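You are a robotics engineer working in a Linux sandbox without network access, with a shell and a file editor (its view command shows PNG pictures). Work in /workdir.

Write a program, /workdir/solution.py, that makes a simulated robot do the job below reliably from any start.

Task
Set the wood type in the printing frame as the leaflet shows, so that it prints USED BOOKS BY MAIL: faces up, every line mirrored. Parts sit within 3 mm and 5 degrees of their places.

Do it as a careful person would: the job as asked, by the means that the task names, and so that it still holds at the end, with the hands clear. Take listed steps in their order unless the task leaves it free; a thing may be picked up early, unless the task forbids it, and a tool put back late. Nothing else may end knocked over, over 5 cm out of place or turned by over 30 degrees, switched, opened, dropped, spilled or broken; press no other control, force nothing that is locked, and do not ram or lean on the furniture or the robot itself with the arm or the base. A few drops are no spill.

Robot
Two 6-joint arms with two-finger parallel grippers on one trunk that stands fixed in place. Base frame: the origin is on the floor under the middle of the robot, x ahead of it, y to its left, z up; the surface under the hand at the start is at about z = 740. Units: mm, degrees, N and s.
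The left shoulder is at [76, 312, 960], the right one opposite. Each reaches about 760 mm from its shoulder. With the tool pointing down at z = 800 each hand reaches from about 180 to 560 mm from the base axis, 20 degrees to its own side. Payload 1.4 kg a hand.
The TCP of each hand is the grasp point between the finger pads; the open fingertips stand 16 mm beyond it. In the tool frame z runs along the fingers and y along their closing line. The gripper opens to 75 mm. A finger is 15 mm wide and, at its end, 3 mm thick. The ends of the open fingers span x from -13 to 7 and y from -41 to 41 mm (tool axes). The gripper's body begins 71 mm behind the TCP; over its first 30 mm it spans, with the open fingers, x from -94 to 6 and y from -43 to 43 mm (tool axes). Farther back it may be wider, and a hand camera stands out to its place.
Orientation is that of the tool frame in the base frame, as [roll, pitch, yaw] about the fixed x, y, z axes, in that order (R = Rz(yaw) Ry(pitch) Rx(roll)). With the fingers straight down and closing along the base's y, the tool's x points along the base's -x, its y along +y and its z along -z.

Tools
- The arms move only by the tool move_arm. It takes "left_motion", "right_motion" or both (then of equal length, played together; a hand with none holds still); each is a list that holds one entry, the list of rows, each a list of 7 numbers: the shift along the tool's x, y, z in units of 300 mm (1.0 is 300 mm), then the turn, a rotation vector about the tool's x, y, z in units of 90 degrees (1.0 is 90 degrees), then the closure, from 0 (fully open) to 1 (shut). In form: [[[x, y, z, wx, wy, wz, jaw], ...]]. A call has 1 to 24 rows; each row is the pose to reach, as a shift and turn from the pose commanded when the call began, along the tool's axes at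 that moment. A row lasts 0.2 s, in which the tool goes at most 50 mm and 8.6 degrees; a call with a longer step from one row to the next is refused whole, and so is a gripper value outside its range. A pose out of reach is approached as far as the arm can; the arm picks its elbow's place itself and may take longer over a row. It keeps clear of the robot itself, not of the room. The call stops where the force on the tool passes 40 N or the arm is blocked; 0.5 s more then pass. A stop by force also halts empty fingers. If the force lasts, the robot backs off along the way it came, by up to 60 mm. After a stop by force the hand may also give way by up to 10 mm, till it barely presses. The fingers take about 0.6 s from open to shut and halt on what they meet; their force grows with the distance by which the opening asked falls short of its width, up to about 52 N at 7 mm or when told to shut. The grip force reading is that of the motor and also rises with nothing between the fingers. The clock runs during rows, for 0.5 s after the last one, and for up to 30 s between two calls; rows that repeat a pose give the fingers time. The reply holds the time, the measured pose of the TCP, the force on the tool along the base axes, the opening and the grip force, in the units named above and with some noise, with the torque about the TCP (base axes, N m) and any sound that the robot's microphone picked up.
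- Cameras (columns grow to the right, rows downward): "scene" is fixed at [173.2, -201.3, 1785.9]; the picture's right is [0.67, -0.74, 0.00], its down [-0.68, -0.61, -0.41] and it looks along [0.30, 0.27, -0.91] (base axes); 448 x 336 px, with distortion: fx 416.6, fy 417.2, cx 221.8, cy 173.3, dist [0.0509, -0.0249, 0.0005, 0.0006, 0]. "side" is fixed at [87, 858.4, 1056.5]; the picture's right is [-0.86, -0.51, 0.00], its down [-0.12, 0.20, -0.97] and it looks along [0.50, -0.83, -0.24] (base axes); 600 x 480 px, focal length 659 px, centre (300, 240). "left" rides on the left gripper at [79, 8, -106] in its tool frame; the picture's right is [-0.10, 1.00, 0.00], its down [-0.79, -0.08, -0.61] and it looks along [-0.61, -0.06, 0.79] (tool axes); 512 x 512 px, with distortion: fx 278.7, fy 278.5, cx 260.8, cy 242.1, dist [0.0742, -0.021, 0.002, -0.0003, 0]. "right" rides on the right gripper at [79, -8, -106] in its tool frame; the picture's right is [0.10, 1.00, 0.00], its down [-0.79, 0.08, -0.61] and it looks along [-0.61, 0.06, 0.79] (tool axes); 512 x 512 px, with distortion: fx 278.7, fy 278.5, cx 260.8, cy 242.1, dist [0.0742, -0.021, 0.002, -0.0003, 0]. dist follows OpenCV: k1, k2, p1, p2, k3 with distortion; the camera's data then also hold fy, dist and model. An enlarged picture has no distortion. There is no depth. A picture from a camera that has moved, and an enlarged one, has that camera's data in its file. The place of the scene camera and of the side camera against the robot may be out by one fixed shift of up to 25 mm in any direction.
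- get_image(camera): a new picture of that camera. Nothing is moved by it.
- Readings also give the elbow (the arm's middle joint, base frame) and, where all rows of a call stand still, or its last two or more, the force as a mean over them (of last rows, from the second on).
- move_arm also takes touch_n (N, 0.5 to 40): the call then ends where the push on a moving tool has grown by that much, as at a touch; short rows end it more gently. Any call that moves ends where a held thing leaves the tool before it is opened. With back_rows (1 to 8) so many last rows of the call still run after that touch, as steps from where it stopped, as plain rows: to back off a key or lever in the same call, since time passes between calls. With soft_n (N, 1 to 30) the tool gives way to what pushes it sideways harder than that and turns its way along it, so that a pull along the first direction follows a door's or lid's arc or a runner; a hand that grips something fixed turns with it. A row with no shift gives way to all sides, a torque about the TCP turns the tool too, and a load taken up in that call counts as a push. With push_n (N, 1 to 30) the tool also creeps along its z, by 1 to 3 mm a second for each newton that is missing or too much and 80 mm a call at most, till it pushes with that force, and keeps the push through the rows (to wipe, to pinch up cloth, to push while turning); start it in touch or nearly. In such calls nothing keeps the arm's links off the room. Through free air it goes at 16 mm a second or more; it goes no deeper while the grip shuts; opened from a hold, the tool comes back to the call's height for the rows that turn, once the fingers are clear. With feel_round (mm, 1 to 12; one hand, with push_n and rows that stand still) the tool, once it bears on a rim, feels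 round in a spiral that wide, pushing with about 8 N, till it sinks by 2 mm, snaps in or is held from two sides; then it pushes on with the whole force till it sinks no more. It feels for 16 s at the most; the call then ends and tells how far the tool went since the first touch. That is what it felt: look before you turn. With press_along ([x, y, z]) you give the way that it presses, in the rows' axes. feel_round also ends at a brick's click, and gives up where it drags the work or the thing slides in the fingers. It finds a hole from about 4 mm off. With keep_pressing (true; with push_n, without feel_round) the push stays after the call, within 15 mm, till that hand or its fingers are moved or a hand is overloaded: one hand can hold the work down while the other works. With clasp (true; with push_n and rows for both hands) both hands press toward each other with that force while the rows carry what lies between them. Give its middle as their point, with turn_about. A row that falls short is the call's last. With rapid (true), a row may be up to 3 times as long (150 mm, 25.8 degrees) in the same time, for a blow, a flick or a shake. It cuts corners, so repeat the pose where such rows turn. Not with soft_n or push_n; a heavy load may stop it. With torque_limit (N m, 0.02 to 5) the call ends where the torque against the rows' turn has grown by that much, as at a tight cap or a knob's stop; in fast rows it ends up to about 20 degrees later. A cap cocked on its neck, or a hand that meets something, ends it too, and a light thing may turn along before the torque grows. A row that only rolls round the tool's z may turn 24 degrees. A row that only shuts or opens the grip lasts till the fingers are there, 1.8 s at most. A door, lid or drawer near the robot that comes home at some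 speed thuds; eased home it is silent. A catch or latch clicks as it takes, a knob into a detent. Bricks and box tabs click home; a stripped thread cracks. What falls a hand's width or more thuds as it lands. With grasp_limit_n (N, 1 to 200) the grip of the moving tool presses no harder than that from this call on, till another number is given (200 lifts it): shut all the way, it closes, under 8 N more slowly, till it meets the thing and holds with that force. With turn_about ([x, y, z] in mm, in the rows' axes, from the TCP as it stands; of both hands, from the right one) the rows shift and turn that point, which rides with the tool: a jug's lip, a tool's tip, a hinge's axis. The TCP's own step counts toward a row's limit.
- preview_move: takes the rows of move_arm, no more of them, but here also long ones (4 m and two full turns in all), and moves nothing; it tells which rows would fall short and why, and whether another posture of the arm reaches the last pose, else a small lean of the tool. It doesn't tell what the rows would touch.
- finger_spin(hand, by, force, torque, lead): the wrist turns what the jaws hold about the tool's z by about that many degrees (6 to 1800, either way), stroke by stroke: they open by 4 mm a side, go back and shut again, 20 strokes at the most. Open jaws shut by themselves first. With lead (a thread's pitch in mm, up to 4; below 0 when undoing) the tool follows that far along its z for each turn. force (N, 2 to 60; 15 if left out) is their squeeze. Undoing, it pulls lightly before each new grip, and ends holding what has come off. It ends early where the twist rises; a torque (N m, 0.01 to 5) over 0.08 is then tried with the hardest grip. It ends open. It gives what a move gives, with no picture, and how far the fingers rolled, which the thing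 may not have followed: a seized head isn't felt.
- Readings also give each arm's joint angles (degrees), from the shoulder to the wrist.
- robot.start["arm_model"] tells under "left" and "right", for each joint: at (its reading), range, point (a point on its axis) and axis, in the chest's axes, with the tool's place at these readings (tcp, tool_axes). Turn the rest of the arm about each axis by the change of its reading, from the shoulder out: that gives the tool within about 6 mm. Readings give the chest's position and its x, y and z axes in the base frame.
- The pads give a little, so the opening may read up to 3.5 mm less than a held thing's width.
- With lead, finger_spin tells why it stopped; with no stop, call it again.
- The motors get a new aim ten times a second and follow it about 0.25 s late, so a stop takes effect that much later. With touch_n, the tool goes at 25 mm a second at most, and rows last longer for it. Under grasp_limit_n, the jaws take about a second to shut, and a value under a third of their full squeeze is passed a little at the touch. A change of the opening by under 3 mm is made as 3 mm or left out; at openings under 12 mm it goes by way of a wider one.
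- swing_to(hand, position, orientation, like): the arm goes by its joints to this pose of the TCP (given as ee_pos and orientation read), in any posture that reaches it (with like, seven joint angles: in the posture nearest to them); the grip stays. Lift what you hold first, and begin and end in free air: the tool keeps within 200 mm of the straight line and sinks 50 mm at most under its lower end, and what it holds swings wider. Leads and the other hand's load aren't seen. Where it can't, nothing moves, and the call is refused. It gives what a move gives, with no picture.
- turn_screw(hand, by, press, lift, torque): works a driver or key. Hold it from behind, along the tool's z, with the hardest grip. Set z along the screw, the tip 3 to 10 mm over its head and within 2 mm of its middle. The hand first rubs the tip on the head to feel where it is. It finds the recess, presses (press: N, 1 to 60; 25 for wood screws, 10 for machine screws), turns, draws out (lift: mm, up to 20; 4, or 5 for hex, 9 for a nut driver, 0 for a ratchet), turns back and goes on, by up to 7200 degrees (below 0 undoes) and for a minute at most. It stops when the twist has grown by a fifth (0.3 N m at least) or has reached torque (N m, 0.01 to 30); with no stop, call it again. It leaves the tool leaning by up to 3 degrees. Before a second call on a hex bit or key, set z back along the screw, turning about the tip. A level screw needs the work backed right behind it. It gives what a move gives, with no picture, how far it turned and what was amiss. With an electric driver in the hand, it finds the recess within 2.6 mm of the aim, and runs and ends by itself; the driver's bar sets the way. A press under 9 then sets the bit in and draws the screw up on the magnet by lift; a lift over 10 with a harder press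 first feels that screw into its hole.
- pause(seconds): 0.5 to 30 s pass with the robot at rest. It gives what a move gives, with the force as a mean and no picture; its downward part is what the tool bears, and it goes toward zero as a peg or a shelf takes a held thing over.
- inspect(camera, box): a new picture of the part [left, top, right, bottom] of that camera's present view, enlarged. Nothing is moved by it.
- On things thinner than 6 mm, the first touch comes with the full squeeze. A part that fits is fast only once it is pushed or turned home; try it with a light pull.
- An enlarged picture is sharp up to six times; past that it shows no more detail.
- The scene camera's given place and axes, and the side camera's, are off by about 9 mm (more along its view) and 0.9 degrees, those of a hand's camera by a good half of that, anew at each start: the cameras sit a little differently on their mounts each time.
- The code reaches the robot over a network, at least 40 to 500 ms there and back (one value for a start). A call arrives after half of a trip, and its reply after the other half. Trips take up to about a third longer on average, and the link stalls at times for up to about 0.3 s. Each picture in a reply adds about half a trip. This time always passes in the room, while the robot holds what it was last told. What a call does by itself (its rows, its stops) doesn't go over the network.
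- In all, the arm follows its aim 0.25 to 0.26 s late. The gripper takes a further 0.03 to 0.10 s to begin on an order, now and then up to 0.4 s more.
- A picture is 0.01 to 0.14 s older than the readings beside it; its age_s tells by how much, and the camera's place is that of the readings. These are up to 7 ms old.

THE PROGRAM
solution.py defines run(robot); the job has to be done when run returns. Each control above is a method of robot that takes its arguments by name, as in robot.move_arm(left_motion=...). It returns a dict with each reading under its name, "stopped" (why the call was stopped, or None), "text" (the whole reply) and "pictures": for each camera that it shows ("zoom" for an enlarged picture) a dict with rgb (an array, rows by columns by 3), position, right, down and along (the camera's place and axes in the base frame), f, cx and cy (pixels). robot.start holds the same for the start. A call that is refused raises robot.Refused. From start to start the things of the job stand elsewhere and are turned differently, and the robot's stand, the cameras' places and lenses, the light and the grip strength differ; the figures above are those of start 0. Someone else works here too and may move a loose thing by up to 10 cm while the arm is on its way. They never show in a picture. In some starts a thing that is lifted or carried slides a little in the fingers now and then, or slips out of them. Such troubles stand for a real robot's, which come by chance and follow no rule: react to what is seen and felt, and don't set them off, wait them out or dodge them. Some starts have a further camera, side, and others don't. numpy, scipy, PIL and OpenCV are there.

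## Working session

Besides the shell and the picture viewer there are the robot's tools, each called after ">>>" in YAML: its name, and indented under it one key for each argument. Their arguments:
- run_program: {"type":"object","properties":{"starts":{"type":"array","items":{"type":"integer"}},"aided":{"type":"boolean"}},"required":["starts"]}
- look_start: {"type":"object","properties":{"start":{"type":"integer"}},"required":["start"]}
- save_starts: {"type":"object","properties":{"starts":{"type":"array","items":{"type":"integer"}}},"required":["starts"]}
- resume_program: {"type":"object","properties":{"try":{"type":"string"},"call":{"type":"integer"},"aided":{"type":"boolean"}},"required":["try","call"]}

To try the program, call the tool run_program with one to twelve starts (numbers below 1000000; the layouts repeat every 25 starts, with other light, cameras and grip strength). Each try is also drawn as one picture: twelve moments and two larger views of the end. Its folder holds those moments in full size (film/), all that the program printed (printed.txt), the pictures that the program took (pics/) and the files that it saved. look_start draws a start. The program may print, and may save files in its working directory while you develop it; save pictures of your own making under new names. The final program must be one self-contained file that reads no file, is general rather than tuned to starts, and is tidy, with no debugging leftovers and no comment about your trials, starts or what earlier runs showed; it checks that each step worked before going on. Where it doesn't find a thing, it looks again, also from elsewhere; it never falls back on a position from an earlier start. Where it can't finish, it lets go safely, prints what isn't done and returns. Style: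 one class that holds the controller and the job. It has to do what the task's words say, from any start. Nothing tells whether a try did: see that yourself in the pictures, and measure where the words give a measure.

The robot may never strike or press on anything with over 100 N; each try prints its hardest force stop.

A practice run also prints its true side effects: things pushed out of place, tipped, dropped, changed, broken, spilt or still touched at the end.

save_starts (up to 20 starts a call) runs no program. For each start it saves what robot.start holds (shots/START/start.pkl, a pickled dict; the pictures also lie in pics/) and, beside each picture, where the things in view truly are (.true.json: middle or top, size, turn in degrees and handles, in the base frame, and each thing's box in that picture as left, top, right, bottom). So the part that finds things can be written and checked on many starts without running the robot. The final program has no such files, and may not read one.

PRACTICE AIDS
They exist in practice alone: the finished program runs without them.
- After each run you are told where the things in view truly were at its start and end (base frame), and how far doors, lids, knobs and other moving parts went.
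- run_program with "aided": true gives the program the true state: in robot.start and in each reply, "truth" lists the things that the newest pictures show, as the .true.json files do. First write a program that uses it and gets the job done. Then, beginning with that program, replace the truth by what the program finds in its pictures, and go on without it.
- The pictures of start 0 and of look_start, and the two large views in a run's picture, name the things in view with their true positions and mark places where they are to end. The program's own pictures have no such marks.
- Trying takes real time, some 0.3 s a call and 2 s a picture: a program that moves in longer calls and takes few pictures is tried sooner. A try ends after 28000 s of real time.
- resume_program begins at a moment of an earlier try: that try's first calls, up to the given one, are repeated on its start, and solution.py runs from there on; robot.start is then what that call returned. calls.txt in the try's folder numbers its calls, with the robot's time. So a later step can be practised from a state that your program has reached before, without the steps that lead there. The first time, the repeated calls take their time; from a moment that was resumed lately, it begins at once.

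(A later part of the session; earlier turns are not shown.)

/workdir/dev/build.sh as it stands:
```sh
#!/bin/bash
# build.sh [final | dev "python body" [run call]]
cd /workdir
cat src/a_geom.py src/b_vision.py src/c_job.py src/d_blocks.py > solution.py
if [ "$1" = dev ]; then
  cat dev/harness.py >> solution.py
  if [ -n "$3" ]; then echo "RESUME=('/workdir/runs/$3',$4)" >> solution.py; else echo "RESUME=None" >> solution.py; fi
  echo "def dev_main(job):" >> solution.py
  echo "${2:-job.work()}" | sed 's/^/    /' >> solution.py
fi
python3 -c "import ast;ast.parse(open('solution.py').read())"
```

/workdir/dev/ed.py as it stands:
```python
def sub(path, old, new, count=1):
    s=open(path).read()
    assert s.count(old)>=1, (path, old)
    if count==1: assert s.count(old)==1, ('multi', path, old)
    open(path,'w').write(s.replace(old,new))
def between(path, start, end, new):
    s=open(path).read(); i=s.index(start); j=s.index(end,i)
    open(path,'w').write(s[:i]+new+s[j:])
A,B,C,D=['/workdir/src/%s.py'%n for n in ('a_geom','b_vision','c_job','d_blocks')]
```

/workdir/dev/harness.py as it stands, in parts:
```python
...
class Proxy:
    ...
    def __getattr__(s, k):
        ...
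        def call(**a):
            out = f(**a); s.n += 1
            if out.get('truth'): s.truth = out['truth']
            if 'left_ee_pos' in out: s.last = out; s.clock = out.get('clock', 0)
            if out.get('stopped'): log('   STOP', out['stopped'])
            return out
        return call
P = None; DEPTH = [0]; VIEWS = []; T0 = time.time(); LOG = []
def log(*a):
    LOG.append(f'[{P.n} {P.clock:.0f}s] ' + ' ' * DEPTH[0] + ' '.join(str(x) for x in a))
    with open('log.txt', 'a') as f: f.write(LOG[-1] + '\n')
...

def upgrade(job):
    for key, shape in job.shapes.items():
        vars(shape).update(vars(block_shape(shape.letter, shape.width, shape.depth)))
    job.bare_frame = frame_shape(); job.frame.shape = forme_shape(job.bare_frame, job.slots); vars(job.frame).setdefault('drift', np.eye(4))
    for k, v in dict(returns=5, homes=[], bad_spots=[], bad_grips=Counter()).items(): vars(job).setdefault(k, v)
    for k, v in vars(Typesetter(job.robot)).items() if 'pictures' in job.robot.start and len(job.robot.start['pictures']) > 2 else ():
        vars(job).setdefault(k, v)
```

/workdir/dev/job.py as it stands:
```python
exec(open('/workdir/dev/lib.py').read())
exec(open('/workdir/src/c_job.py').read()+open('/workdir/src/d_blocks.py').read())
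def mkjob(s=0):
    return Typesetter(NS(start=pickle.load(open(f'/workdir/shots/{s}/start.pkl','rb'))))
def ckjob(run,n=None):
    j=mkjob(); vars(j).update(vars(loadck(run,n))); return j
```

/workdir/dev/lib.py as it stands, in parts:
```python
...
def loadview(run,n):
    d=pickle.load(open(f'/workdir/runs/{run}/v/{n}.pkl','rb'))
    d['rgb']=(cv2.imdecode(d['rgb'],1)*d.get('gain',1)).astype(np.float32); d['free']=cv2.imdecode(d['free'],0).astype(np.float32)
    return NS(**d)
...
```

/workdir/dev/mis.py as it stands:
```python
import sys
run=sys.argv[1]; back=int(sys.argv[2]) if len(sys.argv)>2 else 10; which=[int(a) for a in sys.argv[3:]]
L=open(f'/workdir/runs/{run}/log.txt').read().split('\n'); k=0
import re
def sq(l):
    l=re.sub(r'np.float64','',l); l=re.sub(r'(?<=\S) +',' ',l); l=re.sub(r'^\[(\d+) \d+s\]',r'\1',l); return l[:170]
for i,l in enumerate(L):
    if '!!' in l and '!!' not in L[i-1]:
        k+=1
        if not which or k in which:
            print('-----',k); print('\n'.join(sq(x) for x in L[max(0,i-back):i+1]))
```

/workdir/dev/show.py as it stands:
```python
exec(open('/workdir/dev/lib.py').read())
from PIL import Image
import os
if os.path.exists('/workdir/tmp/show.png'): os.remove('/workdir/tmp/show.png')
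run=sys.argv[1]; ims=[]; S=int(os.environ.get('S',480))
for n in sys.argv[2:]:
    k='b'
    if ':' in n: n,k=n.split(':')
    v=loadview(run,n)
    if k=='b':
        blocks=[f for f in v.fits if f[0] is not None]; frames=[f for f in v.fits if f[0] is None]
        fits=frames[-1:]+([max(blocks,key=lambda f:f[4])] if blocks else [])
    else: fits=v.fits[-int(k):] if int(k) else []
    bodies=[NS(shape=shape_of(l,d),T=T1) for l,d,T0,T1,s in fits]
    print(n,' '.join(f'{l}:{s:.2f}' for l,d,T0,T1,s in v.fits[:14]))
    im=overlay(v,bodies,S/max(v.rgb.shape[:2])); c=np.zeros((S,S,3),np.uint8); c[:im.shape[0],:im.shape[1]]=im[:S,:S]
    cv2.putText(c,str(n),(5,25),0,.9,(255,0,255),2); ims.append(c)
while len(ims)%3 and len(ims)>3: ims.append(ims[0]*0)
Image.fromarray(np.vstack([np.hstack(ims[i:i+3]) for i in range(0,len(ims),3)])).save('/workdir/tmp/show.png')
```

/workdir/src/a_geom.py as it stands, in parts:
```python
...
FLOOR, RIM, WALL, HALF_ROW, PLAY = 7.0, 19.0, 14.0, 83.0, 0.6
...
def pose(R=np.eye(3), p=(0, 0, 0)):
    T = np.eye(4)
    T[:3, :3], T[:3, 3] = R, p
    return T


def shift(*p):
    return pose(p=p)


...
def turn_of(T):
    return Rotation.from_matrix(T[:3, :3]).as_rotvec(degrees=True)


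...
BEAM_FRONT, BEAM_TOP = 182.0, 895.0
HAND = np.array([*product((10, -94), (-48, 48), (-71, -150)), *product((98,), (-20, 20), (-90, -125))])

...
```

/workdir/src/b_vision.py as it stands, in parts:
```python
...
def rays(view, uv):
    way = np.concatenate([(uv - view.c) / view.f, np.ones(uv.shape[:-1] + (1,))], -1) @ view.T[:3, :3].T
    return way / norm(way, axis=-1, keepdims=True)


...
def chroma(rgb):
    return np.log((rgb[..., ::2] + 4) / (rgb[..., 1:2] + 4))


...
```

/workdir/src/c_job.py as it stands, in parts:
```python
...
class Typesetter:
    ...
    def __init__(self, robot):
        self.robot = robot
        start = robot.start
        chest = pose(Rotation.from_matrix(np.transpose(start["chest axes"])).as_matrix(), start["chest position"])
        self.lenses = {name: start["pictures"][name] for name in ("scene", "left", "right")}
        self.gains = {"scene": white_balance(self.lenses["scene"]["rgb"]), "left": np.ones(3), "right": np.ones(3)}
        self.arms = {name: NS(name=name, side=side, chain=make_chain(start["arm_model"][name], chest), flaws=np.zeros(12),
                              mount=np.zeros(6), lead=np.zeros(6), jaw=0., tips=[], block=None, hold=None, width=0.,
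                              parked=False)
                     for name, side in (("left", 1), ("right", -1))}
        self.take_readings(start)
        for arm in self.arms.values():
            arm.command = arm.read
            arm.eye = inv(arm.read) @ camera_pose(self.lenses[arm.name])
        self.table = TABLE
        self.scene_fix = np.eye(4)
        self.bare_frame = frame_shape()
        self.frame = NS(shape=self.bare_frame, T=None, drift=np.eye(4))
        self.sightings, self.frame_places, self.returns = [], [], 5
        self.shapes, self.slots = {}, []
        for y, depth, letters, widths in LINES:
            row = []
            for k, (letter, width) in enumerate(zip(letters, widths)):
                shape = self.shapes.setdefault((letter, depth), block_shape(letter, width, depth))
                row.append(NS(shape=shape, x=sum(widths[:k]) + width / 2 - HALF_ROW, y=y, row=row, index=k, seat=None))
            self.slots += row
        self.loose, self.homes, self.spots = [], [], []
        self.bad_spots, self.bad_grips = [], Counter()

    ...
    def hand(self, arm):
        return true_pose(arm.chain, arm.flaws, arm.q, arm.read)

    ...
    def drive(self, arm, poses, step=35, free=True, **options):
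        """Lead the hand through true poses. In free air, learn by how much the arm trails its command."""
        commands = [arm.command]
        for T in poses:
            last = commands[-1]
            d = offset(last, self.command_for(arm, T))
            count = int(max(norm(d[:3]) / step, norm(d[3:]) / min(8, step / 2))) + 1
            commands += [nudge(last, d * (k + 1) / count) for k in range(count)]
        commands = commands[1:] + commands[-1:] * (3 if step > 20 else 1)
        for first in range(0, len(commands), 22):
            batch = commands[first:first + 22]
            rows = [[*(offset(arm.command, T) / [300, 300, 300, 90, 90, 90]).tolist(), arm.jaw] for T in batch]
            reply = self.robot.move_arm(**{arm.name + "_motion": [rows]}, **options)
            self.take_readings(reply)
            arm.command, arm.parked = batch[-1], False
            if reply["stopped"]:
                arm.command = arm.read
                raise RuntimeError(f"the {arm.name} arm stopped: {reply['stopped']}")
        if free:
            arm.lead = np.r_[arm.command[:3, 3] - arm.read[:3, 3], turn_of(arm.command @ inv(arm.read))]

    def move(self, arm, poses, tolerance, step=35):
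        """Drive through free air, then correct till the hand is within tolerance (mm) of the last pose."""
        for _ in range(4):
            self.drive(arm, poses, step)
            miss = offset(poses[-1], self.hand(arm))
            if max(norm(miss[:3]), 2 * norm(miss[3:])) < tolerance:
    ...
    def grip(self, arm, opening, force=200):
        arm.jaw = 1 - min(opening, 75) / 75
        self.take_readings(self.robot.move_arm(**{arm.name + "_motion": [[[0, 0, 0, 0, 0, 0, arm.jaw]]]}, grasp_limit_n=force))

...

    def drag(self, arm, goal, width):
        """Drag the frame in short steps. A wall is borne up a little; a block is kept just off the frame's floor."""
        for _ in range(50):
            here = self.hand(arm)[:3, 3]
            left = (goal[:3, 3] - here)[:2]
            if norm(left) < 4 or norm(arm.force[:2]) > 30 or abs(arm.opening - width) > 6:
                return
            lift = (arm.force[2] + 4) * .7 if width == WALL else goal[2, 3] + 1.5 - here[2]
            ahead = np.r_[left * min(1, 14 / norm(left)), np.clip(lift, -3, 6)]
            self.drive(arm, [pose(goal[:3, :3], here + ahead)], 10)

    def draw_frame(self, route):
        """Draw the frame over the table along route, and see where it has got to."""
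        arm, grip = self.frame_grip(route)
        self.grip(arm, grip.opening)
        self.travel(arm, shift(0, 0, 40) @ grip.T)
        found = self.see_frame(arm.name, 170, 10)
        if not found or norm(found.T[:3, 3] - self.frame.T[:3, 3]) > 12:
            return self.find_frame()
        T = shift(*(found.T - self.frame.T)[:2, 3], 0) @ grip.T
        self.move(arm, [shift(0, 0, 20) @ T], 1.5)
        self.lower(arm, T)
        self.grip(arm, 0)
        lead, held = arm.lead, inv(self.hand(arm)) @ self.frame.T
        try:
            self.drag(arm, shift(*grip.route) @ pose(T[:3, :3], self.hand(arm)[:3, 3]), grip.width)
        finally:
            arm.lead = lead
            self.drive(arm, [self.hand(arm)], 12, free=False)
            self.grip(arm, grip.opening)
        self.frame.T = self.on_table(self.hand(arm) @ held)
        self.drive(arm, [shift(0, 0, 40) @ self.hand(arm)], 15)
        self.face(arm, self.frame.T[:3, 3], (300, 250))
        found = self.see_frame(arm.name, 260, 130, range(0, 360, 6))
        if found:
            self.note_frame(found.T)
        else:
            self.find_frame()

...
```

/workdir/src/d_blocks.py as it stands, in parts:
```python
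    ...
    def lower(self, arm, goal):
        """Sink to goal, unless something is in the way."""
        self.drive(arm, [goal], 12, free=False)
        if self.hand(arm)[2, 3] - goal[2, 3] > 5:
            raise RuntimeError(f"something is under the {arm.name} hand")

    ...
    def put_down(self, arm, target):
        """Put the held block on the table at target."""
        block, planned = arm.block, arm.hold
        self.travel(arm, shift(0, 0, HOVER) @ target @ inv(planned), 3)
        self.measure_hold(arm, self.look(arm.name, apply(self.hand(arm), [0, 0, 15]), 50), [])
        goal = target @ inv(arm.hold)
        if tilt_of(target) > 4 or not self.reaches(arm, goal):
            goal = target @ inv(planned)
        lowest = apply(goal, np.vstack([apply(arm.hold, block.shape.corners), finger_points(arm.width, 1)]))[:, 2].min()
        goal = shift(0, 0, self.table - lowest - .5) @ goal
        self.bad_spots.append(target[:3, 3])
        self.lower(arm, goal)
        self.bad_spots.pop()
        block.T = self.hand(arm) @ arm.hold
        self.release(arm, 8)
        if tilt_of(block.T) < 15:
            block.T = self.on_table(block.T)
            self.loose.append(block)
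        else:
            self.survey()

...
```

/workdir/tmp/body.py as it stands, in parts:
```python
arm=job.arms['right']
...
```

```bash
cd /workdir && python3 - <<'EOF'
exec(open('dev/ed.py').read())
sub(A,"*product((98,), (-20, 20), (-90, -125))])","*product((98,), (-20, 20), (-90, -125)),\n                 (0, -61, -90), (0, 61, -90)])")
sub(C,'''            arm.command, arm.parked = batch[-1], False
''','''            arm.command, arm.parked = batch[-1], False
            arm.adrift |= "short by" in reply["text"]
''')
sub(C,'''        if free:
            arm.lead = np.r_[arm.command[:3, 3] - arm.read[:3, 3], turn_of(arm.command @ inv(arm.read))]
''','''        if free:
            if arm.adrift or norm(self.trail(arm)[:3]) > 20 + 4 * norm(arm.force):
                arm.command, arm.adrift = arm.read, False       # the robot has cut the command short
            arm.lead = self.trail(arm)

    def trail(self, arm):
        return np.r_[arm.command[:3, 3] - arm.read[:3, 3], turn_of(arm.command @ inv(arm.read))]
''')
sub(C,"parked=False)","parked=False, adrift=False)")
between(C,"    def drag(self, arm, goal, width):","    def draw_frame(self, route):",'''    def drag(self, arm, goal, width):
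        """Drag the frame in short steps without pressing it down. A block is lifted no more than just off its floor."""
        for _ in range(50):
            here = self.hand(arm)[:3, 3]
            left = (goal[:3, 3] - here)[:2]
            if norm(left) < 4 or norm(arm.force) > 28 or abs(arm.opening - width) > 6 or arm.adrift:
                return
            lift, low = (arm.force[2] + 4) * .7, goal[2, 3] + 1.5 - here[2]
            if width != WALL:
                lift = max(lift, low) if low > 0 else low
            ahead = np.r_[left * min(1, 14 / norm(left)), np.clip(lift, -3, 6 if width == WALL else 9)]
            self.drive(arm, [pose(goal[:3, :3], here + ahead)], 10, free=False)
            arm.lead = self.trail(arm)

''')
sub('dev/harness.py',"            if out.get('stopped'): log('   STOP', out['stopped'])\n","            if out.get('stopped'): log('   STOP', out['stopped'])\n            if 'short by' in out.get('text','') and k=='move_arm': log('   SHORT', [l for l in out['text'].split('\\n') if 'short by' in l])\n")
sub('dev/harness.py',"def upgrade(job):\n","def upgrade(job):\n    for a in job.arms.values(): vars(a).setdefault('adrift', False)\n")
EOF
python3 dev/mis.py 022_start4 9 1 2 3 | cut -c1-165
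```

```text
----- 1
168 drive right 1 <[ 475. -312.4 800.8] ty91.4 t0.1> miss [ 1.2 -0.1 0.1] [ 0. -0.2 0.1] lead [ 0.2 -0.4 -0.6 -0.1 0.3 0.1] F [-0.6, -0.1, -0.5] w 52.5
169 drive right 1 <[ 475. -312.4 800.8] ty91.4 t0.1> miss [ 0.3 -0.3 0.7] [-0.1 0.2 -0. ] lead [-0. -0. -1.4 -0. 0. 0.1] F [-1.5, -0.5, -0.1] w 52.5
169 sight right {shape=D T=<[ 474.9 -310.4 744.7] y-88.6 t0.0> score=0.99}
170 look right [ 474.9 -310.4 754.7] 60 f 725
170 -> True
171 drive right 1 <[ 475.2 -314.1 769.6] ty91.0 t0.1> miss [-1.4 0.3 -1.5] [-0.1 0.1 0.2] lead [-0. -0. -1.4 -0. 0. 0.1] F [-1.0, -0.1, 0.1] w 52.5
172 drive right 1 <[ 475.2 -314.1 769.6] ty91.0 t0.1> miss [-1.3 0.1 -1.5] [-0.1 0.1 0.2] lead [ 1.3 -0.1 0.1 0. -0.1 -0.1] F [-0.5, 0.6, 0.4] w 52.5
173 drive right 1 <[ 475.2 -314.1 769.6] ty91.0 t0.1> miss [0.8 0.4 0.4] [-0.1 -0.1 -0.1] lead [ 0.5 -0.6 -0.3 0.1 -0. -0. ] F [0.7, -0.2, -0.2] w 52.5
174 grip right (0, 20) 0.0 31.6
174 !! pick RuntimeError('the fingers missed the D block')
----- 2
342 grip left (0, 20) 28.5 16.7
343 drive left 1 <[630.4 343.8 808.5] ty0.7 t29.0> miss [-1.8 -0.7 -2.1] [-0.1 -0.1 -0.1] lead [ 2.1 1.2 1.2 0.1 -0.2 0.1] F [0.7, 0.0, -1.2] w 28.5
343 -> True
343 put_down left <[ 324. -188. 740.1] y180.0 t0.0>
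344 drive left 19 <[ 324. -180.4 793.3] ty-90.0 t29.1> miss [1.8 4.4 4.9] [0.1 0. 0.1] lead [ 0.2 -3.2 -3.8 0. -0.2 -0. ] F [0.1, 0.2, -0.1] w 28.5
345 drive left 1 <[ 324. -180.4 793.3] ty-90.0 t29.1> miss [-0. 1. -1.8] [ 0.2 -0. -0.1] lead [ 0.2 -4.1 -1.9 -0.2 -0.2 0.1] F [-0.7, 2.1, -0.1] w 28.5
346 look left [ 324. -186.6 778.4] 50 f 753
346 hold [ 0.6 10.4 -15.4 12.5 -0. -0.3] score 0.92 1
347 drive left 1 <[ 324.5 -178.3 764. ] ty-89.7 t32.5> miss [ 1.2 -7.3 5.3] [-1.2 -0.1 -0.1] lead [ 0.2 -4.1 -1.9 -0.2 -0.2 0.1] F [0.4, -0.7, 7.3] w 28.5
347 !! put_down RuntimeError('something is under the left hand')
----- 3
347 take_stock
347 free_hands
348 drive left 1 <[ 325.8 -185.6 810.8] ty-89.8 t33.7> miss [ 1.7 -3.8 -4. ] [ 0.1 -0.1 -0. ] lead [-1.4 -0.3 2.1 -0.3 -0.1 0.1] F [0.6, -0.2, -1.0] w 28.5
348 put_down left <[ 230. -188. 740.1] y179.7 t0.1>
349 drive left 5 <[ 230.6 -178.3 795.5] ty-90.0 t32.5> miss [-1.4 -1.8 4.2] [-0.5 -0.1 -0.1] lead [ 0. 1.4 -2.2 0.2 -0.1 0.2] F [1.1, 0.4, 0.6] w 28.5
350 drive left 1 <[ 230.6 -178.3 795.5] ty-90.0 t32.5> miss [-0. 0.2 -0.4] [0.1 0.1 0.2] lead [ 0. 1.2 -1.8 0.1 -0.2 -0. ] F [-0.5, 1.1, 0.7] w 28.5
351 look left [ 230.6 -186.1 782.4] 50 f 753
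351 hold [ 0.3 10.1 -15.3 11.5 -0.5 -0.3] score 0.64 16
352 drive left 1 <[ 230.6 -178.3 764.4] ty-90.0 t32.5> miss [ 1.3 -5.3 5.7] [-1.1 -0.4 0.1] lead [ 0. 1.2 -1.8 0.1 -0.2 -0. ] F [-0.9, 0.5, 9.3] w 28.5
352 !! put_down RuntimeError('something is under the left hand')
```

```bash
cd /workdir && awk -F'[][ ]' '$2>=335 && $2<=372' runs/022_start4/log.txt | sed 's/  */ /g; s/np.float64//g' | grep -v "seat\|identify\|spot_frame\|CK\|look scene" | cut -c1-165 | awk 'NR<=6 || NR>=32' | head -48; grep -A2 calibrate runs/022_start4/log.txt | tail -3 | cut -c1-200; S=520 python3 dev/show.py 022_start4 346 351 340
```

```text
[335 608s] drive left 1 <[631. 342.7 798.3] ty0.2 t29.1> miss [ 0.3 -0.9 -0.9] [-0.1 0.3 -0.2] lead [ 0.5 1.6 2.8 0.2 -0.2 -0.1] F [0.1, -0.3, -0.2] w 45.3
[336 609s] drive left 1 <[631. 342.7 798.3] ty0.2 t29.1> miss [-0.4 1.5 0.7] [ 0.1 -0.1 -0.1] lead [ 0.9 0. 2.1 0.1 -0.1 -0. ] F [2.1, -0.2, -0.2] w 45.3
[337 611s] drive left 1 <[631. 342.7 798.3] ty0.2 t29.1> miss [ 0.1 -0.6 1.1] [ 0.1 0. -0.2] lead [ 0.7 0.7 1. -0. -0.1 0.2] F [-0.2, 0.2, 0.2] w 45.3
[338 612s] drive left 1 <[631. 342.7 798.3] ty0.2 t29.1> miss [ 0.8 -0. 1.1] [ 0.1 -0.1 -0.1] lead [-0. 0.8 -0.1 -0.2 -0. 0.2] F [-0.9, 0.9, -0.3] w 45.3
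[338 612s] sight left {shape=large S T=<[638.6 342.7 745. ] y-89.8 t0.0> score=0.99}
[339 612s] look left [638.6 342.7 755. ] 60 f 653
[352 637s] !! take_stock RuntimeError('something is under the left hand')
[352 637s] take_stock
[352 637s] free_hands
[353 639s] drive left 1 <[ 232. -183.6 810.2] ty-90.0 t33.6> miss [-1. 2.6 -1.7] [ 0.1 0. -0.1] lead [ 1. -1.3 -0.1 -0. -0.2 0.1] F [0.1, 0.1, -0.8] w 28.5
[353 639s] put_down left <[ 230. -282. 740.2] y179.8 t0.5>
[354 642s] drive left 8 <[ 230.3 -272.3 795.3] ty-90.0 t33.5> miss [ 1.1 -0.2 2.3] [ 0.2 -0.1 -0.1] lead [-0. -1.1 -2.4 -0.2 -0.1 0.2] F [0.8, 0.8, 0.2] w 28.5
[355 642s] look left [ 231.4 -280.8 785. ] 50 f 753
[355 642s] hold [ 0.6 9.2 -17.5 1.8 -0.3 0.1] score 0.65 16
[356 644s] drive left 1 <[ 230.3 -272.3 770.5] ty-90.0 t33.5> miss [ 1.2 -3. 2.7] [-0.7 -0.2 -0.1] lead [-0. -1.1 -2.4 -0.2 -0.1 0.2] F [-0.1, -0.2, 3.5] w 28.5
[356 644s] release left 8
[357 646s] grip left ((45.0),) 44.4 0.0
[358 647s] drive left 1 <[ 230.4 -273. 802.8] ty-89.8 t33.5> miss [ 0.2 -1.4 -2. ] [-0.1 0. -0.1] lead [-0.2 0.3 -0.4 -0.1 -0.1 0.3] F [-0.2, 0.2, 0.0] w 44.4
[358 647s] find_frame
[360 656s] drive left 21 <[260. 400. 910.1] ty0.0 t0.0> miss [-0.9 0.8 1.5] [-0.3 -0.2 0.3] lead [ 0.8 -0.6 -2. 0.2 0.1 0. ] F [-0.5, 0.9, 0.2] w 44.4
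[361 656s] -> {T=<[379.1 -42.5 740.2] y174.1 t2.7> score=0.94}
[362 656s] -> {T=<[379.4 -42.5 739.1] y174.1 t3.1> score=0.92}
[362 656s] proofread
[363 656s] -> {T=<[379.5 -42.5 738.9] y174.0 t3.2> score=0.92}
[363 656s] survey
[364 656s] scan scene [430. 0. 740.1] 600 0.78
[101 205s]   calibrate table 740.1 ['<[548.8 -45.6 740.1] y173.9 t0.0>', '<[379.3 -42.2 740.1] y174.4 t0.0>'] 20
[101 205s]       left [-0.3 -0.6  1.   2.6 -0.1  0.8 -0.   0.5 -7.2 17.  -0.  -2.9] [-2.5  3.4 -3.2 -0.2 -0.6  0.4]
[101 205s]       right [-0.2 -0.6  1.1 -0.6  1.6 -0.9 -0.1  2.4 -2.8  6.4  5.8  2.4] [ 0.4  0.2 -0.7  0.6  0.4  0.2]
346 S:0.92
351 S:0.59 S:0.59 S:0.60 S:0.42 S:0.59 S:0.64 S:0.23 S:0.33 S:0.28 S:0.39 S:0.14 S:0.49 S:0.14 S:0.14Traceback (most recent call last):
  File "/workdir/dev/show.py", line 9, in <module>
    v=loadview(run,n)
  File "<string>", line 18, in loadview
FileNotFoundError: [Errno 2] No such file or directory: '/workdir/runs/022_start4/v/340.pkl'
```

View /workdir/tmp/show.png

```text
The path /workdir/tmp/show.png does not exist. Please provide a valid path.
```

```bash
cd /workdir && S=520 python3 dev/show.py 022_start4 346 351 362; grep "spot_frame" -A1 runs/022_start4/log.txt | grep -- "->" | cut -c1-90 | head -30 | awk 'NR%2==0'
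```

```text
346 S:0.92
351 S:0.59 S:0.59 S:0.60 S:0.42 S:0.59 S:0.64 S:0.23 S:0.33 S:0.28 S:0.39 S:0.14 S:0.49 S:0.14 S:0.14
362 None:0.92 None:0.92 None:0.42 None:0.43 None:0.45 None:0.45
[19 23s]    -> {T=<[529.7 -64.8 760.1] y173.7 t1.5> score=0.97}
[24 36s]    -> {T=<[541.5 -65.5 753.9] y173.4 t2.8> score=0.97}
[28 44s]    -> {T=<[551.4 -58.5 753.6] y173.4 t2.4> score=0.94}
[32 53s]    -> {T=<[544.6 -60.7 755.3] y173.4 t2.4> score=0.98}
[39 71s]    -> {T=<[542.  -38.2 745.2] y175.0 t2.5> score=0.87}
[44 83s]    -> {T=<[545.3 -40.4 743. ] y173.3 t2.1> score=0.90}
[48 92s]    -> {T=<[543.9 -38.2 743. ] y173.6 t2.5> score=0.96}
[54 106s]     -> {T=<[548.7 -43.1 742. ] y174.2 t0.8> score=0.95}
[84 159s]    -> {T=<[378.9 -47.3 740.3] y174.8 t0.5> score=0.96}
[89 174s]    -> {T=<[379.  -44.2 741.1] y174.6 t1.2> score=0.95}
[96 193s]    -> {T=<[378.7 -38.2 740.3] y174.4 t1.4> score=0.96}
[101 205s]    -> {T=<[380.3 -41.2 737.9] y174.6 t0.7> score=0.90}
[178 329s]    -> {T=<[379.  -42.6 739.7] y174.3 t1.8> score=0.93}
[180 329s]    -> {T=<[379.  -41.9 741. ] y174.3 t1.6> score=0.93}
[362 656s]    -> {T=<[379.4 -42.5 739.1] y174.1 t3.1> score=0.92}
```

View /workdir/tmp/show.png

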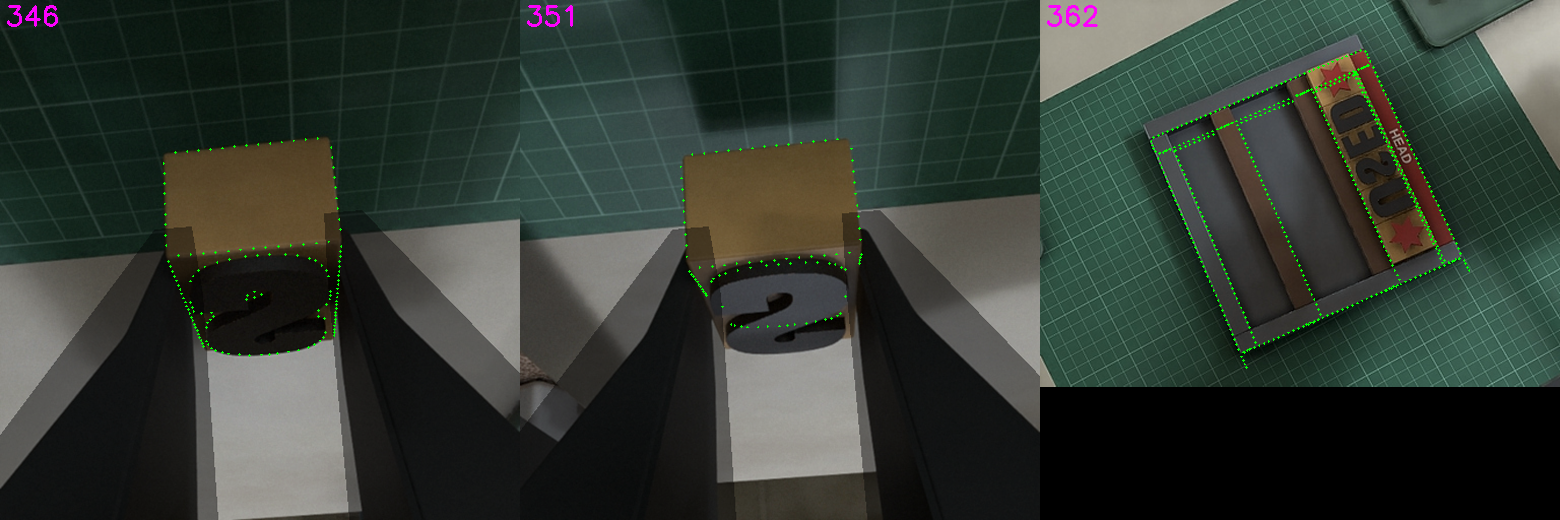

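```bash
cd /workdir && cat > dev/t37.py <<'EOF'
exec(open('/workdir/dev/job.py').read())
import os,re
from scipy.optimize import minimize
def grid(v,z=740):
    """camera height error from the mat's grid pitch near the picture's top middle"""
    H,W=v.free.shape; eye=v.T[:3,3]
    uv=np.stack(np.meshgrid(np.arange(0,W,2),np.arange(0,H,2)),-1).astype(float); d=rays(v,uv)
    P=eye+d*((z-eye[2])/d[...,2:]); rgb=v.rgb[::2,::2]; c=chroma(cv2.blur(rgb,(9,9)))
    m=cv2.erode(((c[...,0]<-.3)&(v.free[::2,::2]>.99)).astype(np.uint8),np.ones((9,9)))>0
    m&=norm(P-eye,axis=-1)<230
    if m.mean()<.15: return None
    g=np.log(rgb[...,0]+4); g=(g-cv2.blur(g,(15,15)))[m]; p=P[m][:,:2]
    out=[]
    for ax in (0,1):
        best=max(((abs((g*np.exp(2j*np.pi*(p[:,ax]*np.cos(a)+p[:,1-ax]*np.sin(a))/s)).mean()),s,a) for s in np.arange(8.6,11.5,.06) for a in np.radians(np.arange(-6,6.1,1.5))))
        r=minimize(lambda x:-1e3*abs((g*np.exp(2j*np.pi*(p[:,ax]*np.cos(x[1])+p[:,1-ax]*np.sin(x[1]))/x[0])).mean()),best[1:],method='Nelder-Mead')
        out+=[r.x[0],-r.fun]
    h=eye[2]-z
    return np.array([h*(10/out[0]-1),h*(10/out[2]-1),out[1],out[3]])
run=sys.argv[1]; L=open(f'/workdir/runs/{run}/log.txt').read().split('\n')
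for i,l in enumerate(L):
    m=re.match(r'\[(\d+) \d+s\] +look (left|right) (\[.*\]) (50|60)',l)
    if m:
        v=loadview(run,m[1]); g=grid(v)
        if g is not None: print(m[1],m[2],m[3],'cam',v.T[:3,3].round(0),g.round(1))
EOF
python3 dev/t37.py 022_start4
```

```text
132 right [ 371.3 -187.2  779.8] cam [300. -79. 848.] [-2.6  0.8 12.4 19.5]
139 right [ 372.  -188.6  750.1] cam [ 305. -235.  903.] [ 1.3  0.4 18.3 21.8]
308 left [465.7  94.6 779.4] cam [535. 204. 851.] [-1.3 -1.  16.7 19.8]
315 left [465.2  93.9 750.1] cam [397. 139. 907.] [ 1.3  0.9 16.4 16.4]
346 left [ 324.  -186.6  778.4] cam [329. -57. 850.] [-5.5 -6.5 16.2 28.4]
351 left [ 230.6 -186.1  782.4] cam [235. -52. 846.] [-6.9 -7.8 14.5 29. ]
642 left [463.   93.2 779.3] cam [533. 203. 850.] [-1.3 -1.4 20.  18.8]
648 left [466.1  93.5 750.1] cam [400. 139. 907.] [ 1.5  1.4 17.5 15.9]
```

```bash
cd /workdir && grep " seat " runs/022_start4/log.txt | tail -18 | sed 's/  */ /g' | cut -c1-110 | grep "O,\|U,\|star"; grep " seat .*\(O,32\|U,35\)" runs/022_start4/log.txt | sed 's/  */ /g' | cut -c1-110; grep -A1 "frame_grip" runs/022_start4/log.txt | grep -- "->" | cut -c1-150; python3 dev/mis.py 022_start7 12 1 2 | cut -c1-150
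```

```text
[834 1581s] seat slot(star,-67,59) 0.30 [ 0.3 0.1 0.3 0.2 0.7 -0.1] 0.97 face 0.88
[834 1581s] seat slot(U,35,59) 1.54 [ 1.5 0.7 0.2 -1.3 0.2 -0.2] 1.0 face 0.84
[834 1581s] seat slot(star,65,59) 1.73 [ 1.7 0.1 0.1 0.5 0.2 -0.1] 0.94 face 0.88
[834 1581s] seat slot(large O,-4,0) 1.42 [ 1.4 0.2 -0. -0.2 -0.1 0.3] 0.93 face 0.84
[834 1581s] seat slot(large O,32,0) 1.63 [ 1.6 0.8 0. -2.3 -0. -0.4] 0.98 face 0.88
[180 329s] seat slot(U,35,59) None [ 7.3 -0.6 -0.4 0.8 -0. 0. ] 0.15 face 0.9
[180 329s] seat slot(large O,32,0) None [ 4.1 0.1 0. -0.1 0. -0. ] 0.01 face 0.9
[294 528s] seat slot(U,35,59) 1.39 [ 1.4 -0. 0.6 0.2 -0.2 -0.4] 0.93 face 0.92
[363 656s] seat slot(U,35,59) 1.12 [ 1.1 -0. -0.1 0.1 -0. -0.1] 1.0 face 0.86
[363 656s] seat slot(large O,32,0) None [ 7.5 0. 0. -0. -0. -0. ] 0.0 face 0.89
[491 887s] seat slot(large O,32,0) 8.94 [ 8.9 0. 0.6 -0.3 -0.2 0.8] 0.92 face 0.89
[742 1379s] seat slot(U,35,59) 1.14 [ 1.1 -0. -0.1 0.2 -0.1 0.2] 0.99 face 0.86
[742 1379s] seat slot(large O,32,0) 1.82 [-33.3 0. 0. 0.7 0.4 0.2] 1.0 face 0.88
[763 1419s] seat slot(U,35,59) 1.83 [ 1.8 0.1 -0.1 -0.2 0. -0.3] 1.0 face 0.85
[763 1419s] seat slot(large O,32,0) 2.00 [-33.4 0.2 -0.1 -0.2 -0.1 0.2] 1.0 face 0.88
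[786 1468s] seat slot(U,35,59) 1.59 [ 1.6 0.7 0.2 -1.3 0. -0.3] 1.0 face 0.84
[786 1468s] seat slot(large O,32,0) 1.84 [-34.1 0.2 0. -0.2 -0.1 0.3] 1.0 face 0.88
[797 1498s] seat slot(U,35,59) 1.83 [ 1.8 0.1 -0.1 -0.2 -0. -0.2] 1.0 face 0.86
[797 1498s] seat slot(large O,32,0) 0.98 [-34.3 0.2 0.1 -0.1 -0.2 0.3] 1.0 face 0.88
[811 1531s] seat slot(U,35,59) 1.63 [ 1.6 0.1 -0. -0.2 0.2 0.1] 0.95 face 0.86
[811 1531s] seat slot(large O,32,0) 2.83 [ 2.8 -1.2 0.4 2. 0.8 -0.3] 0.86 face 0.9
[834 1581s] seat slot(U,35,59) 1.54 [ 1.5 0.7 0.2 -1.3 0.2 -0.2] 1.0 face 0.84
[834 1581s] seat slot(large O,32,0) 1.63 [ 1.6 0.8 0. -2.3 -0. -0.4] 0.98 face 0.88
[51 100s]     -> [right,{cost=1.49 width=14.00 opening=32.00 route=[-176.3    0.     0. ] T=<[457.8 -46.1 765.1] ty84.0 t0.0>}]
[742 1379s]   -> [right,{cost=68.14 width=48 opening=57.00 route=[169.6  -3.4   0. ] T=<[373.7 -41.7 777.2] ty-5.6 t28.0>}]
[764 1419s]   -> [right,{cost=68.16 width=48 opening=57.00 route=[169.6  -3.4   0. ] T=<[373.9 -41.7 777.2] ty-5.6 t28.0>}]
[787 1468s]   -> [right,{cost=68.20 width=48 opening=57.00 route=[169.6  -3.4   0. ] T=<[374.5 -41.7 777.2] ty-5.6 t28.0>}]
[798 1498s]   -> [right,{cost=68.22 width=48 opening=57.00 route=[169.6  -3.4   0. ] T=<[374.7 -41.8 777.2] ty-5.6 t28.0>}]
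[812 1531s]   -> [right,{cost=68.23 width=48 opening=57.00 route=[169.6  -3.4   0. ] T=<[374.9 -41.8 777.2] ty-5.6 t28.0>}]
----- 1
461 drive right 10 <[298.2 47.8 776.4] ty104.6 t1.4> miss [1.6 1.2 2.2] [ 0.2 -0.5 0.1] lead [ 0. 0.8 0.5 0.1 0.2 -0.2] F [-0.3, 1.4, 1.6] w 35.3
462 look right [300.6 51.9 759. ] 90 f 422
462 row [-2.8 -0.3 1. -0. -0.5 -0.1] 0.74 7
462 hold [ -2.5 0.5 -26.2 -0. -1.6 0.1] score 0.96 8
462 held [ 2.6 -0.8 5.2 0.4 0.4 0.2]
463 drive right 2 <[298.8 56.2 775.8] ty104.6 t1.1> miss [-0.1 -5.1 2.6] [-0.9 0.1 0. ] lead [ 0. 0.8 0.5 0.1 0.2 -0.2] F [-0.8, -2.5, 0.3] w 35.3
463 release right 4.50
464 grip right ((45.0),) 45.4 0.1
465 drive right 1 <[298.8 53.5 802.1] ty104.8 t0.3> miss [ 0.2 0.7 -0.4] [-0. -0. 0.1] lead [-0.1 0.1 0.9 0.1 0.2 -0.3] F [1.4, -0.6, -0.1] w 45.4
466 look right [300.6 51.9 759. ] 90 f 458
466 row [-4.2 -0.2 1.3 -0.1 -0.5 0.4] 0.72 7
466 seat slot(L,-72,-59) None [ 3. -1. 2.8 -0.2 0.3 -0.5] 1.0 face 0.8
466 !! insert RuntimeError('the L block is not seen to sit in its slot')
----- 2
514 look right [305.1 35. 759. ] 90 f 472
514 row [-2.8 -0.4 1.6 -0.7 0.1 0.1] 0.76 7
514 seat slot(I,-54,-59) 5.99 [ 6. -0.4 0.1 0.2 -0.4 0.3] 0.96 face 0.91
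514 CK advance
514 advance slot(A,-34,-59)
514 plan {shape=A T=<[ 545.2 -376.8 745.7] y-95.3 t0.7> score=0.95} slot(A,-34,-59)
514 -> {cost=0.00 way={arm=right hold=<[-1.9 -0. 25.1] ty-180.0 t0.4> width=36.00 slack=8 cost=0.00 direct=True} rest=None}
514 pick {shape=A T=<[ 545.2 -376.8 745.7] y-95.3 t0.7> score=0.95} {arm=right hold=<[-1.9 -0. 25.1] ty-180.0 t0.4> width=36.00 slack=8 cost=0.00 dire
515 grip right ((52.0),) 52.6 0.0
516 drive right 16 <[ 545.3 -378.7 801.8] ty84.7 t0.6> miss [-0.6 0.3 1.6] [-0. -0.1 0.3] lead [ 0.4 0.7 -0.7 -0.1 0.2 -0.1] F [0.2, 0.0, 0.4] w 52.6
516 sight right {shape=A T=<[ 545.2 -376.8 745.7] y-95.3 t0.7> score=0.95}
517 look right [ 545.3 -376.7 755.7] 60 f 719
517 !! sight RuntimeError('the A block is no longer where it lay')
```

```bash
cd /workdir && python3 - <<'EOF'
exec(open('dev/ed.py').read())
sub(C,'''            lift, low = (arm.force[2] + 4) * .7, goal[2, 3] + 1.5 - here[2]
            if width != WALL:
                lift = max(lift, low) if low > 0 else low
            ahead = np.r_[left * min(1, 14 / norm(left)), np.clip(lift, -3, 6 if width == WALL else 9)]
''','''            if width == WALL:
                lift = .7 * (arm.force[2] + 4)
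            else:
                lift = .7 * arm.force[2] if arm.force[2] > 2 else goal[2, 3] + 1 - here[2]
            ahead = np.r_[left * min(1, 14 / norm(left)), np.clip(lift, -3, 7)]
''')
sub(C,"T = shift(*(found.T - self.frame.T)[:2, 3], 0) @ grip.T","T = shift(*(found.T - self.frame.T)[:3, 3]) @ grip.T")
sub(D,'''        goal = shift(0, 0, self.table - lowest - .5) @ goal
        self.bad_spots.append(target[:3, 3])
        self.lower(arm, goal)
        self.bad_spots.pop()
''','''        goal = shift(0, 0, self.table - lowest) @ goal
        for height in (5, 1.5, -1.5):
            self.drive(arm, [shift(0, 0, height) @ goal], 12, free=False)
            if arm.force[2] > 3.5:
                break
        if self.hand(arm)[2, 3] - goal[2, 3] > 11:
            self.bad_spots.append(target[:3, 3])
            raise RuntimeError(f"something is under the {block.shape.name} block")
''')
EOF
for s in 4 5 6 7 8; do echo $s $(grep -B25 "frame_grip \[1" runs/022_start$s/log.txt | grep "CK proofread" | head -1); done
dev/build.sh dev "job.proofread(); job.set_type()" 022_start5 634
```

```text
4 [740 1374s] CK proofread
5 [634 1230s] CK proofread
6 [669 1166s] CK proofread
7 [667 1144s] CK proofread
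8 [632 1102s] CK proofread
```

>>> resume_program:
  try: "runs/022_start5"
  call: 634

```text
start 5: the program ran to its end; ended at 1302 s after 33 calls; force stops 0; side effects: none; picture: runs/025_start5/film.png
truly, at the start (base frame, mm): printing frame middle [525.0, 8.0, 749.0], turned -152.0 degrees; star block middle [635.0, 270.0, 756.0], turned -89.0 degrees; letter u block middle [530.0, 288.0, 756.0], turned 93.0 degrees; letter s block middle [475.0, 198.0, 756.0], turned -90.0 degrees; letter e block middle [555.0, 342.0, 756.0], turned -88.0 degrees; letter d block middle [468.0, -302.0, 756.0], turned -91.0 degrees; star block middle [632.0, -238.0, 756.0], turned -91.0 degrees; large letter b block middle [475.0, 342.0, 756.0], turned -87.0 degrees; large letter o block middle [552.0, -234.0, 756.0], turned -97.0 degrees; large letter o block middle [555.0, 198.0, 756.0], turned -95.0 degrees; large letter k block middle [465.0, -374.0, 756.0], turned -89.0 degrees; large letter s block middle [635.0, 342.0, 756.0], turned -89.0 degrees; letter b block middle [475.0, 270.0, 756.0], turned -87.0 degrees; letter y block middle [472.0, -231.0, 756.0], turned -94.0 degrees; blank block middle [548.0, -306.0, 754.0], turned -92.0 degrees; letter m block middle [635.0, 198.0, 756.0], turned -93.0 degrees
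truly, at the end (base frame, mm): printing frame middle [516.0, 8.0, 749.0], turned -153.0 degrees; star block middle [483.0, -74.0, 758.0], turned -153.0 degrees; letter u block middle [510.0, -61.0, 758.0], turned -153.0 degrees; letter s block middle [533.0, -49.0, 758.0], turned -153.0 degrees; letter e block middle [553.0, -39.0, 758.0], turned -153.0 degrees; letter d block middle [574.0, -28.0, 758.0], turned -153.0 degrees; star block middle [601.0, -14.0, 758.0], turned -153.0 degrees; large letter b block middle [456.0, -22.0, 758.0], turned -153.0 degrees; large letter o block middle [486.0, -7.0, 758.0], turned -153.0 degrees; large letter o block middle [518.0, 9.0, 758.0], turned -153.0 degrees; large letter k block middle [549.0, 25.0, 758.0], turned -153.0 degrees; large letter s block middle [577.0, 39.0, 758.0], turned -153.0 degrees; letter b block middle [427.0, 28.0, 758.0], turned -153.0 degrees; letter y block middle [449.0, 40.0, 758.0], turned -153.0 degrees; blank block middle [468.0, 49.0, 756.0], turned -153.0 degrees; letter m block middle [490.0, 60.0, 758.0], turned -153.0 degrees
set 18 real 727 s; calls 667 ; mishaps 0
```

```bash
cd /workdir && grep "drive\|grip\|SHORT\|->" runs/025_start5/log.txt | sed 's/  */ /g; s/np.float64//g; s/drive left 1//; s/ty28.1 t28.0//' | cut -c1-150 | tail -32
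```

```text
[636 1235s] -> {T=<[375.7 5.1 740.7] y-152.1 t1.7> score=0.95}
[636 1235s] frame_grip [154.9 4.8 0. ]
[636 1235s] -> [left,{cost=69.26 width=48 opening=57.00 route=[154.9 4.8 0. ] T=<[370.5 2.3 777.2] >}]
[637 1241s] grip left (57.0,) 57.5 0.1
[638 1246s] 6 <[370.5 2.3 817.2] > miss [-2.4 0.9 0.9] [-0.4 0.6 -0.5] lead [ 1.5 0.4 0.1 0.1 -0.3 0.3] F [-0.2, 1.2, 0.0] w 57.5
[639 1246s] -> {T=<[375.1 5.4 741. ] y-152.1 t0.8> score=0.94}
[640 1251s]  <[371.1 3.2 798.2] > miss [-0.6 0.9 0.7] [-0.2 -0.1 -0. ] lead [ 2.1 -0.6 -0.6 0.2 -0.2 0.4] F [-0.1, -0.1, -0.3] w 57.5
[641 1253s]  <[371.1 3.2 778.2] > miss [-0.1 -1.1 0.1] [ 0.3 -0.1 0.2] lead [ 2.1 -0.6 -0.6 0.2 -0.2 0.4] F [0.3, 0.2, -0.3] w 57.5
[642 1254s] grip left (0,) 46.7 56.0
[643 1256s]  <[385.5 2.9 779. ] > miss [-11.2 0.7 -0.4] [0.6 2.5 0.3] lead [ 2.1 -0.6 -0.6 0.2 -0.2 0.4] F [-6.4, 0.5, 4.6] w 46.7
[644 1257s]  <[388.3 3.9 781.9] > miss [-12.2 1.1 -2.9] [-0.1 3.1 -0.3] lead [13.4 -1.4 -0.6 -0.4 -2.7 0. ] F [-9.2, -3.5, 8.0] w 46.7
[645 1259s]  <[390. 5.2 784.6] > miss [-12.4 -0.1 -5.1] [-0.2 3.3 -0.5] lead [25.7 -2.4 1.9 -0.3 -5.8 0.3] F [-13.3, -2.4, 7.0] w 46.7
[646 1260s]  <[391.7 5.3 784.3] > miss [-12.8 0.4 -4.7] [-0.4 3.2 -0.6] lead [38.1 -2.3 6.6 -0.1 -9.1 0.7] F [-16.4, -3.5, 5.3] w 46.7
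[647 1262s]  <[392.8 5.9 783.4] > miss [-11.1 0.2 -3.6] [ 0. 3.3 -0.9] lead [ 51. -2.7 10.9 0.3 -12.3 1.3] F [-18.6, -3.3, 6.5] w 46.7
[648 1263s]  <[395.7 6.2 784.4] > miss [-7.7 0.8 -5.3] [ 0.2 2.6 -1.4] lead [ 62.2 -3. 14. 0.3 -15.6 2.1] F [-20.3, -0.8, 7.9] w 46.7
[649 1265s]  <[402. 7. 784.6] > miss [-1.3 0.9 -5.1] [ 0.6 0.6 -1.5] lead [ 69.9 -3.8 18.9 -0.1 -18.2 3.5] F [-18.0, -1.0, 1.3] w 46.7
[650 1266s]  <[414.7 7.8 779. ] > miss [4.5 1.7 0.6] [ 1.2 -1.1 -0.8] lead [ 71.1 -4.7 23.9 -0.8 -18.8 4.9] F [-15.2, -2.4, -2.0] w 46.7
[651 1268s]  <[433.2 9.2 779. ] > miss [0.9 1.3 0.9] [ 0.5 -0.6 -0.1] lead [ 66.5 -6.5 23.4 -2.1 -17.7 5.5] F [-17.0, -0.8, 0.6] w 46.7
[652 1269s]  <[448. 10. 779.] > miss [-4.6 1.4 1. ] [ 0.7 0.9 -0.2] lead [ 65.6 -7.8 22.6 -2.7 -17.1 5.6] F [-18.1, -0.2, 3.6] w 46.7
[653 1270s]  <[457.4 10.7 782.5] > miss [-4.3 1.5 -2.3] [ 0.5 1.1 -0.1] lead [ 70.3 -9.3 21.5 -3.3 -18. 5.7] F [-18.2, 0.7, 1.9] w 46.7
[654 1272s]  <[467.1 11.3 779. ] > miss [-0.6 1.2 -0.3] [ 0.5 -0.3 -0.1] lead [ 74.5 -10.8 23.6 -3.8 -19.2 5.8] F [-22.9, -1.5, 7.4] w 46.7
[655 1273s]  <[480.5 11.3 783.9] > miss [-2.5 1.4 -3.3] [ 0.3 0.9 -0.1] lead [ 75.1 -12. 24. -4.4 -18.9 5.8] F [-19.3, 1.4, 1.6] w 46.7
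[656 1275s]  <[491.9 11.1 779. ] > miss [ 2.6 0.7 -0. ] [ 0.4 -0.5 -0. ] lead [ 77.6 -13.5 27.2 -4.6 -19.8 5.8] F [-19.9, 2.1, 5.0] w 46.7
[657 1276s]  <[508.3 9.8 782.5] > miss [-1.8 1.5 -2. ] [ 0.3 0. -0.1] lead [ 74.9 -14.3 27.2 -5. -19.3 5.8] F [-15.1, -0.2, 3.4] w 46.7
[658 1278s]  <[520.2 8.5 782.9] > miss [ 3.1 0.7 -1.5] [ 0.2 -0.7 0.1] lead [ 76.7 -15.7 29.2 -5.3 -19.3 5.8] F [-17.0, 2.5, 1.4] w 46.7
[659 1280s]  <[523.3 9.2 781.4] ty28.2 t28.7> miss [-4.4 -1. -2.1] [ 0.1 1.1 -0.4] lead [ 2.1 -0.6 -0.6 0.2 -0.2 0.4] F [-0.5, -1.5, 0.2] w 46.7
[660 1282s] grip left (57.0,) 56.7 0.1
[661 1283s]  <[522. 7.9 821.2] ty27.8 t28.1> miss [ 0.5 -1.3 -0.3] [ 0.2 -0.2 0.1] lead [ 1.6 0.7 -0.2 0. 0.1 0.2] F [-1.5, 1.2, 0.4] w 56.7
[663 1291s] drive left 25 <[472.9 20.9 921.5] ty-132.0 t12.0> miss [ 1.6 0.9 -1.8] [-0. -0. 0.3] lead [ 0. -0.2 1.6 0.1 0.1 -0.1] F [0.5, -0.5, 0.2] w
[664 1291s] -> {T=<[517.8 7.5 739.2] y-153.4 t0.1> score=0.80}
[666 1301s] drive left 21 <[260. 400. 910.1] ty0.0 t0.0> miss [ 0.1 -0.1 1.6] [ 0.4 0.3 -0.4] lead [-0.1 -0.1 -0.1 -0.3 -0.2 0.3] F [0.9, 0.2, -0.6] w
[667 1301s] -> {T=<[518.6 8. 740.1] y-153.2 t3.9> score=0.88}
```

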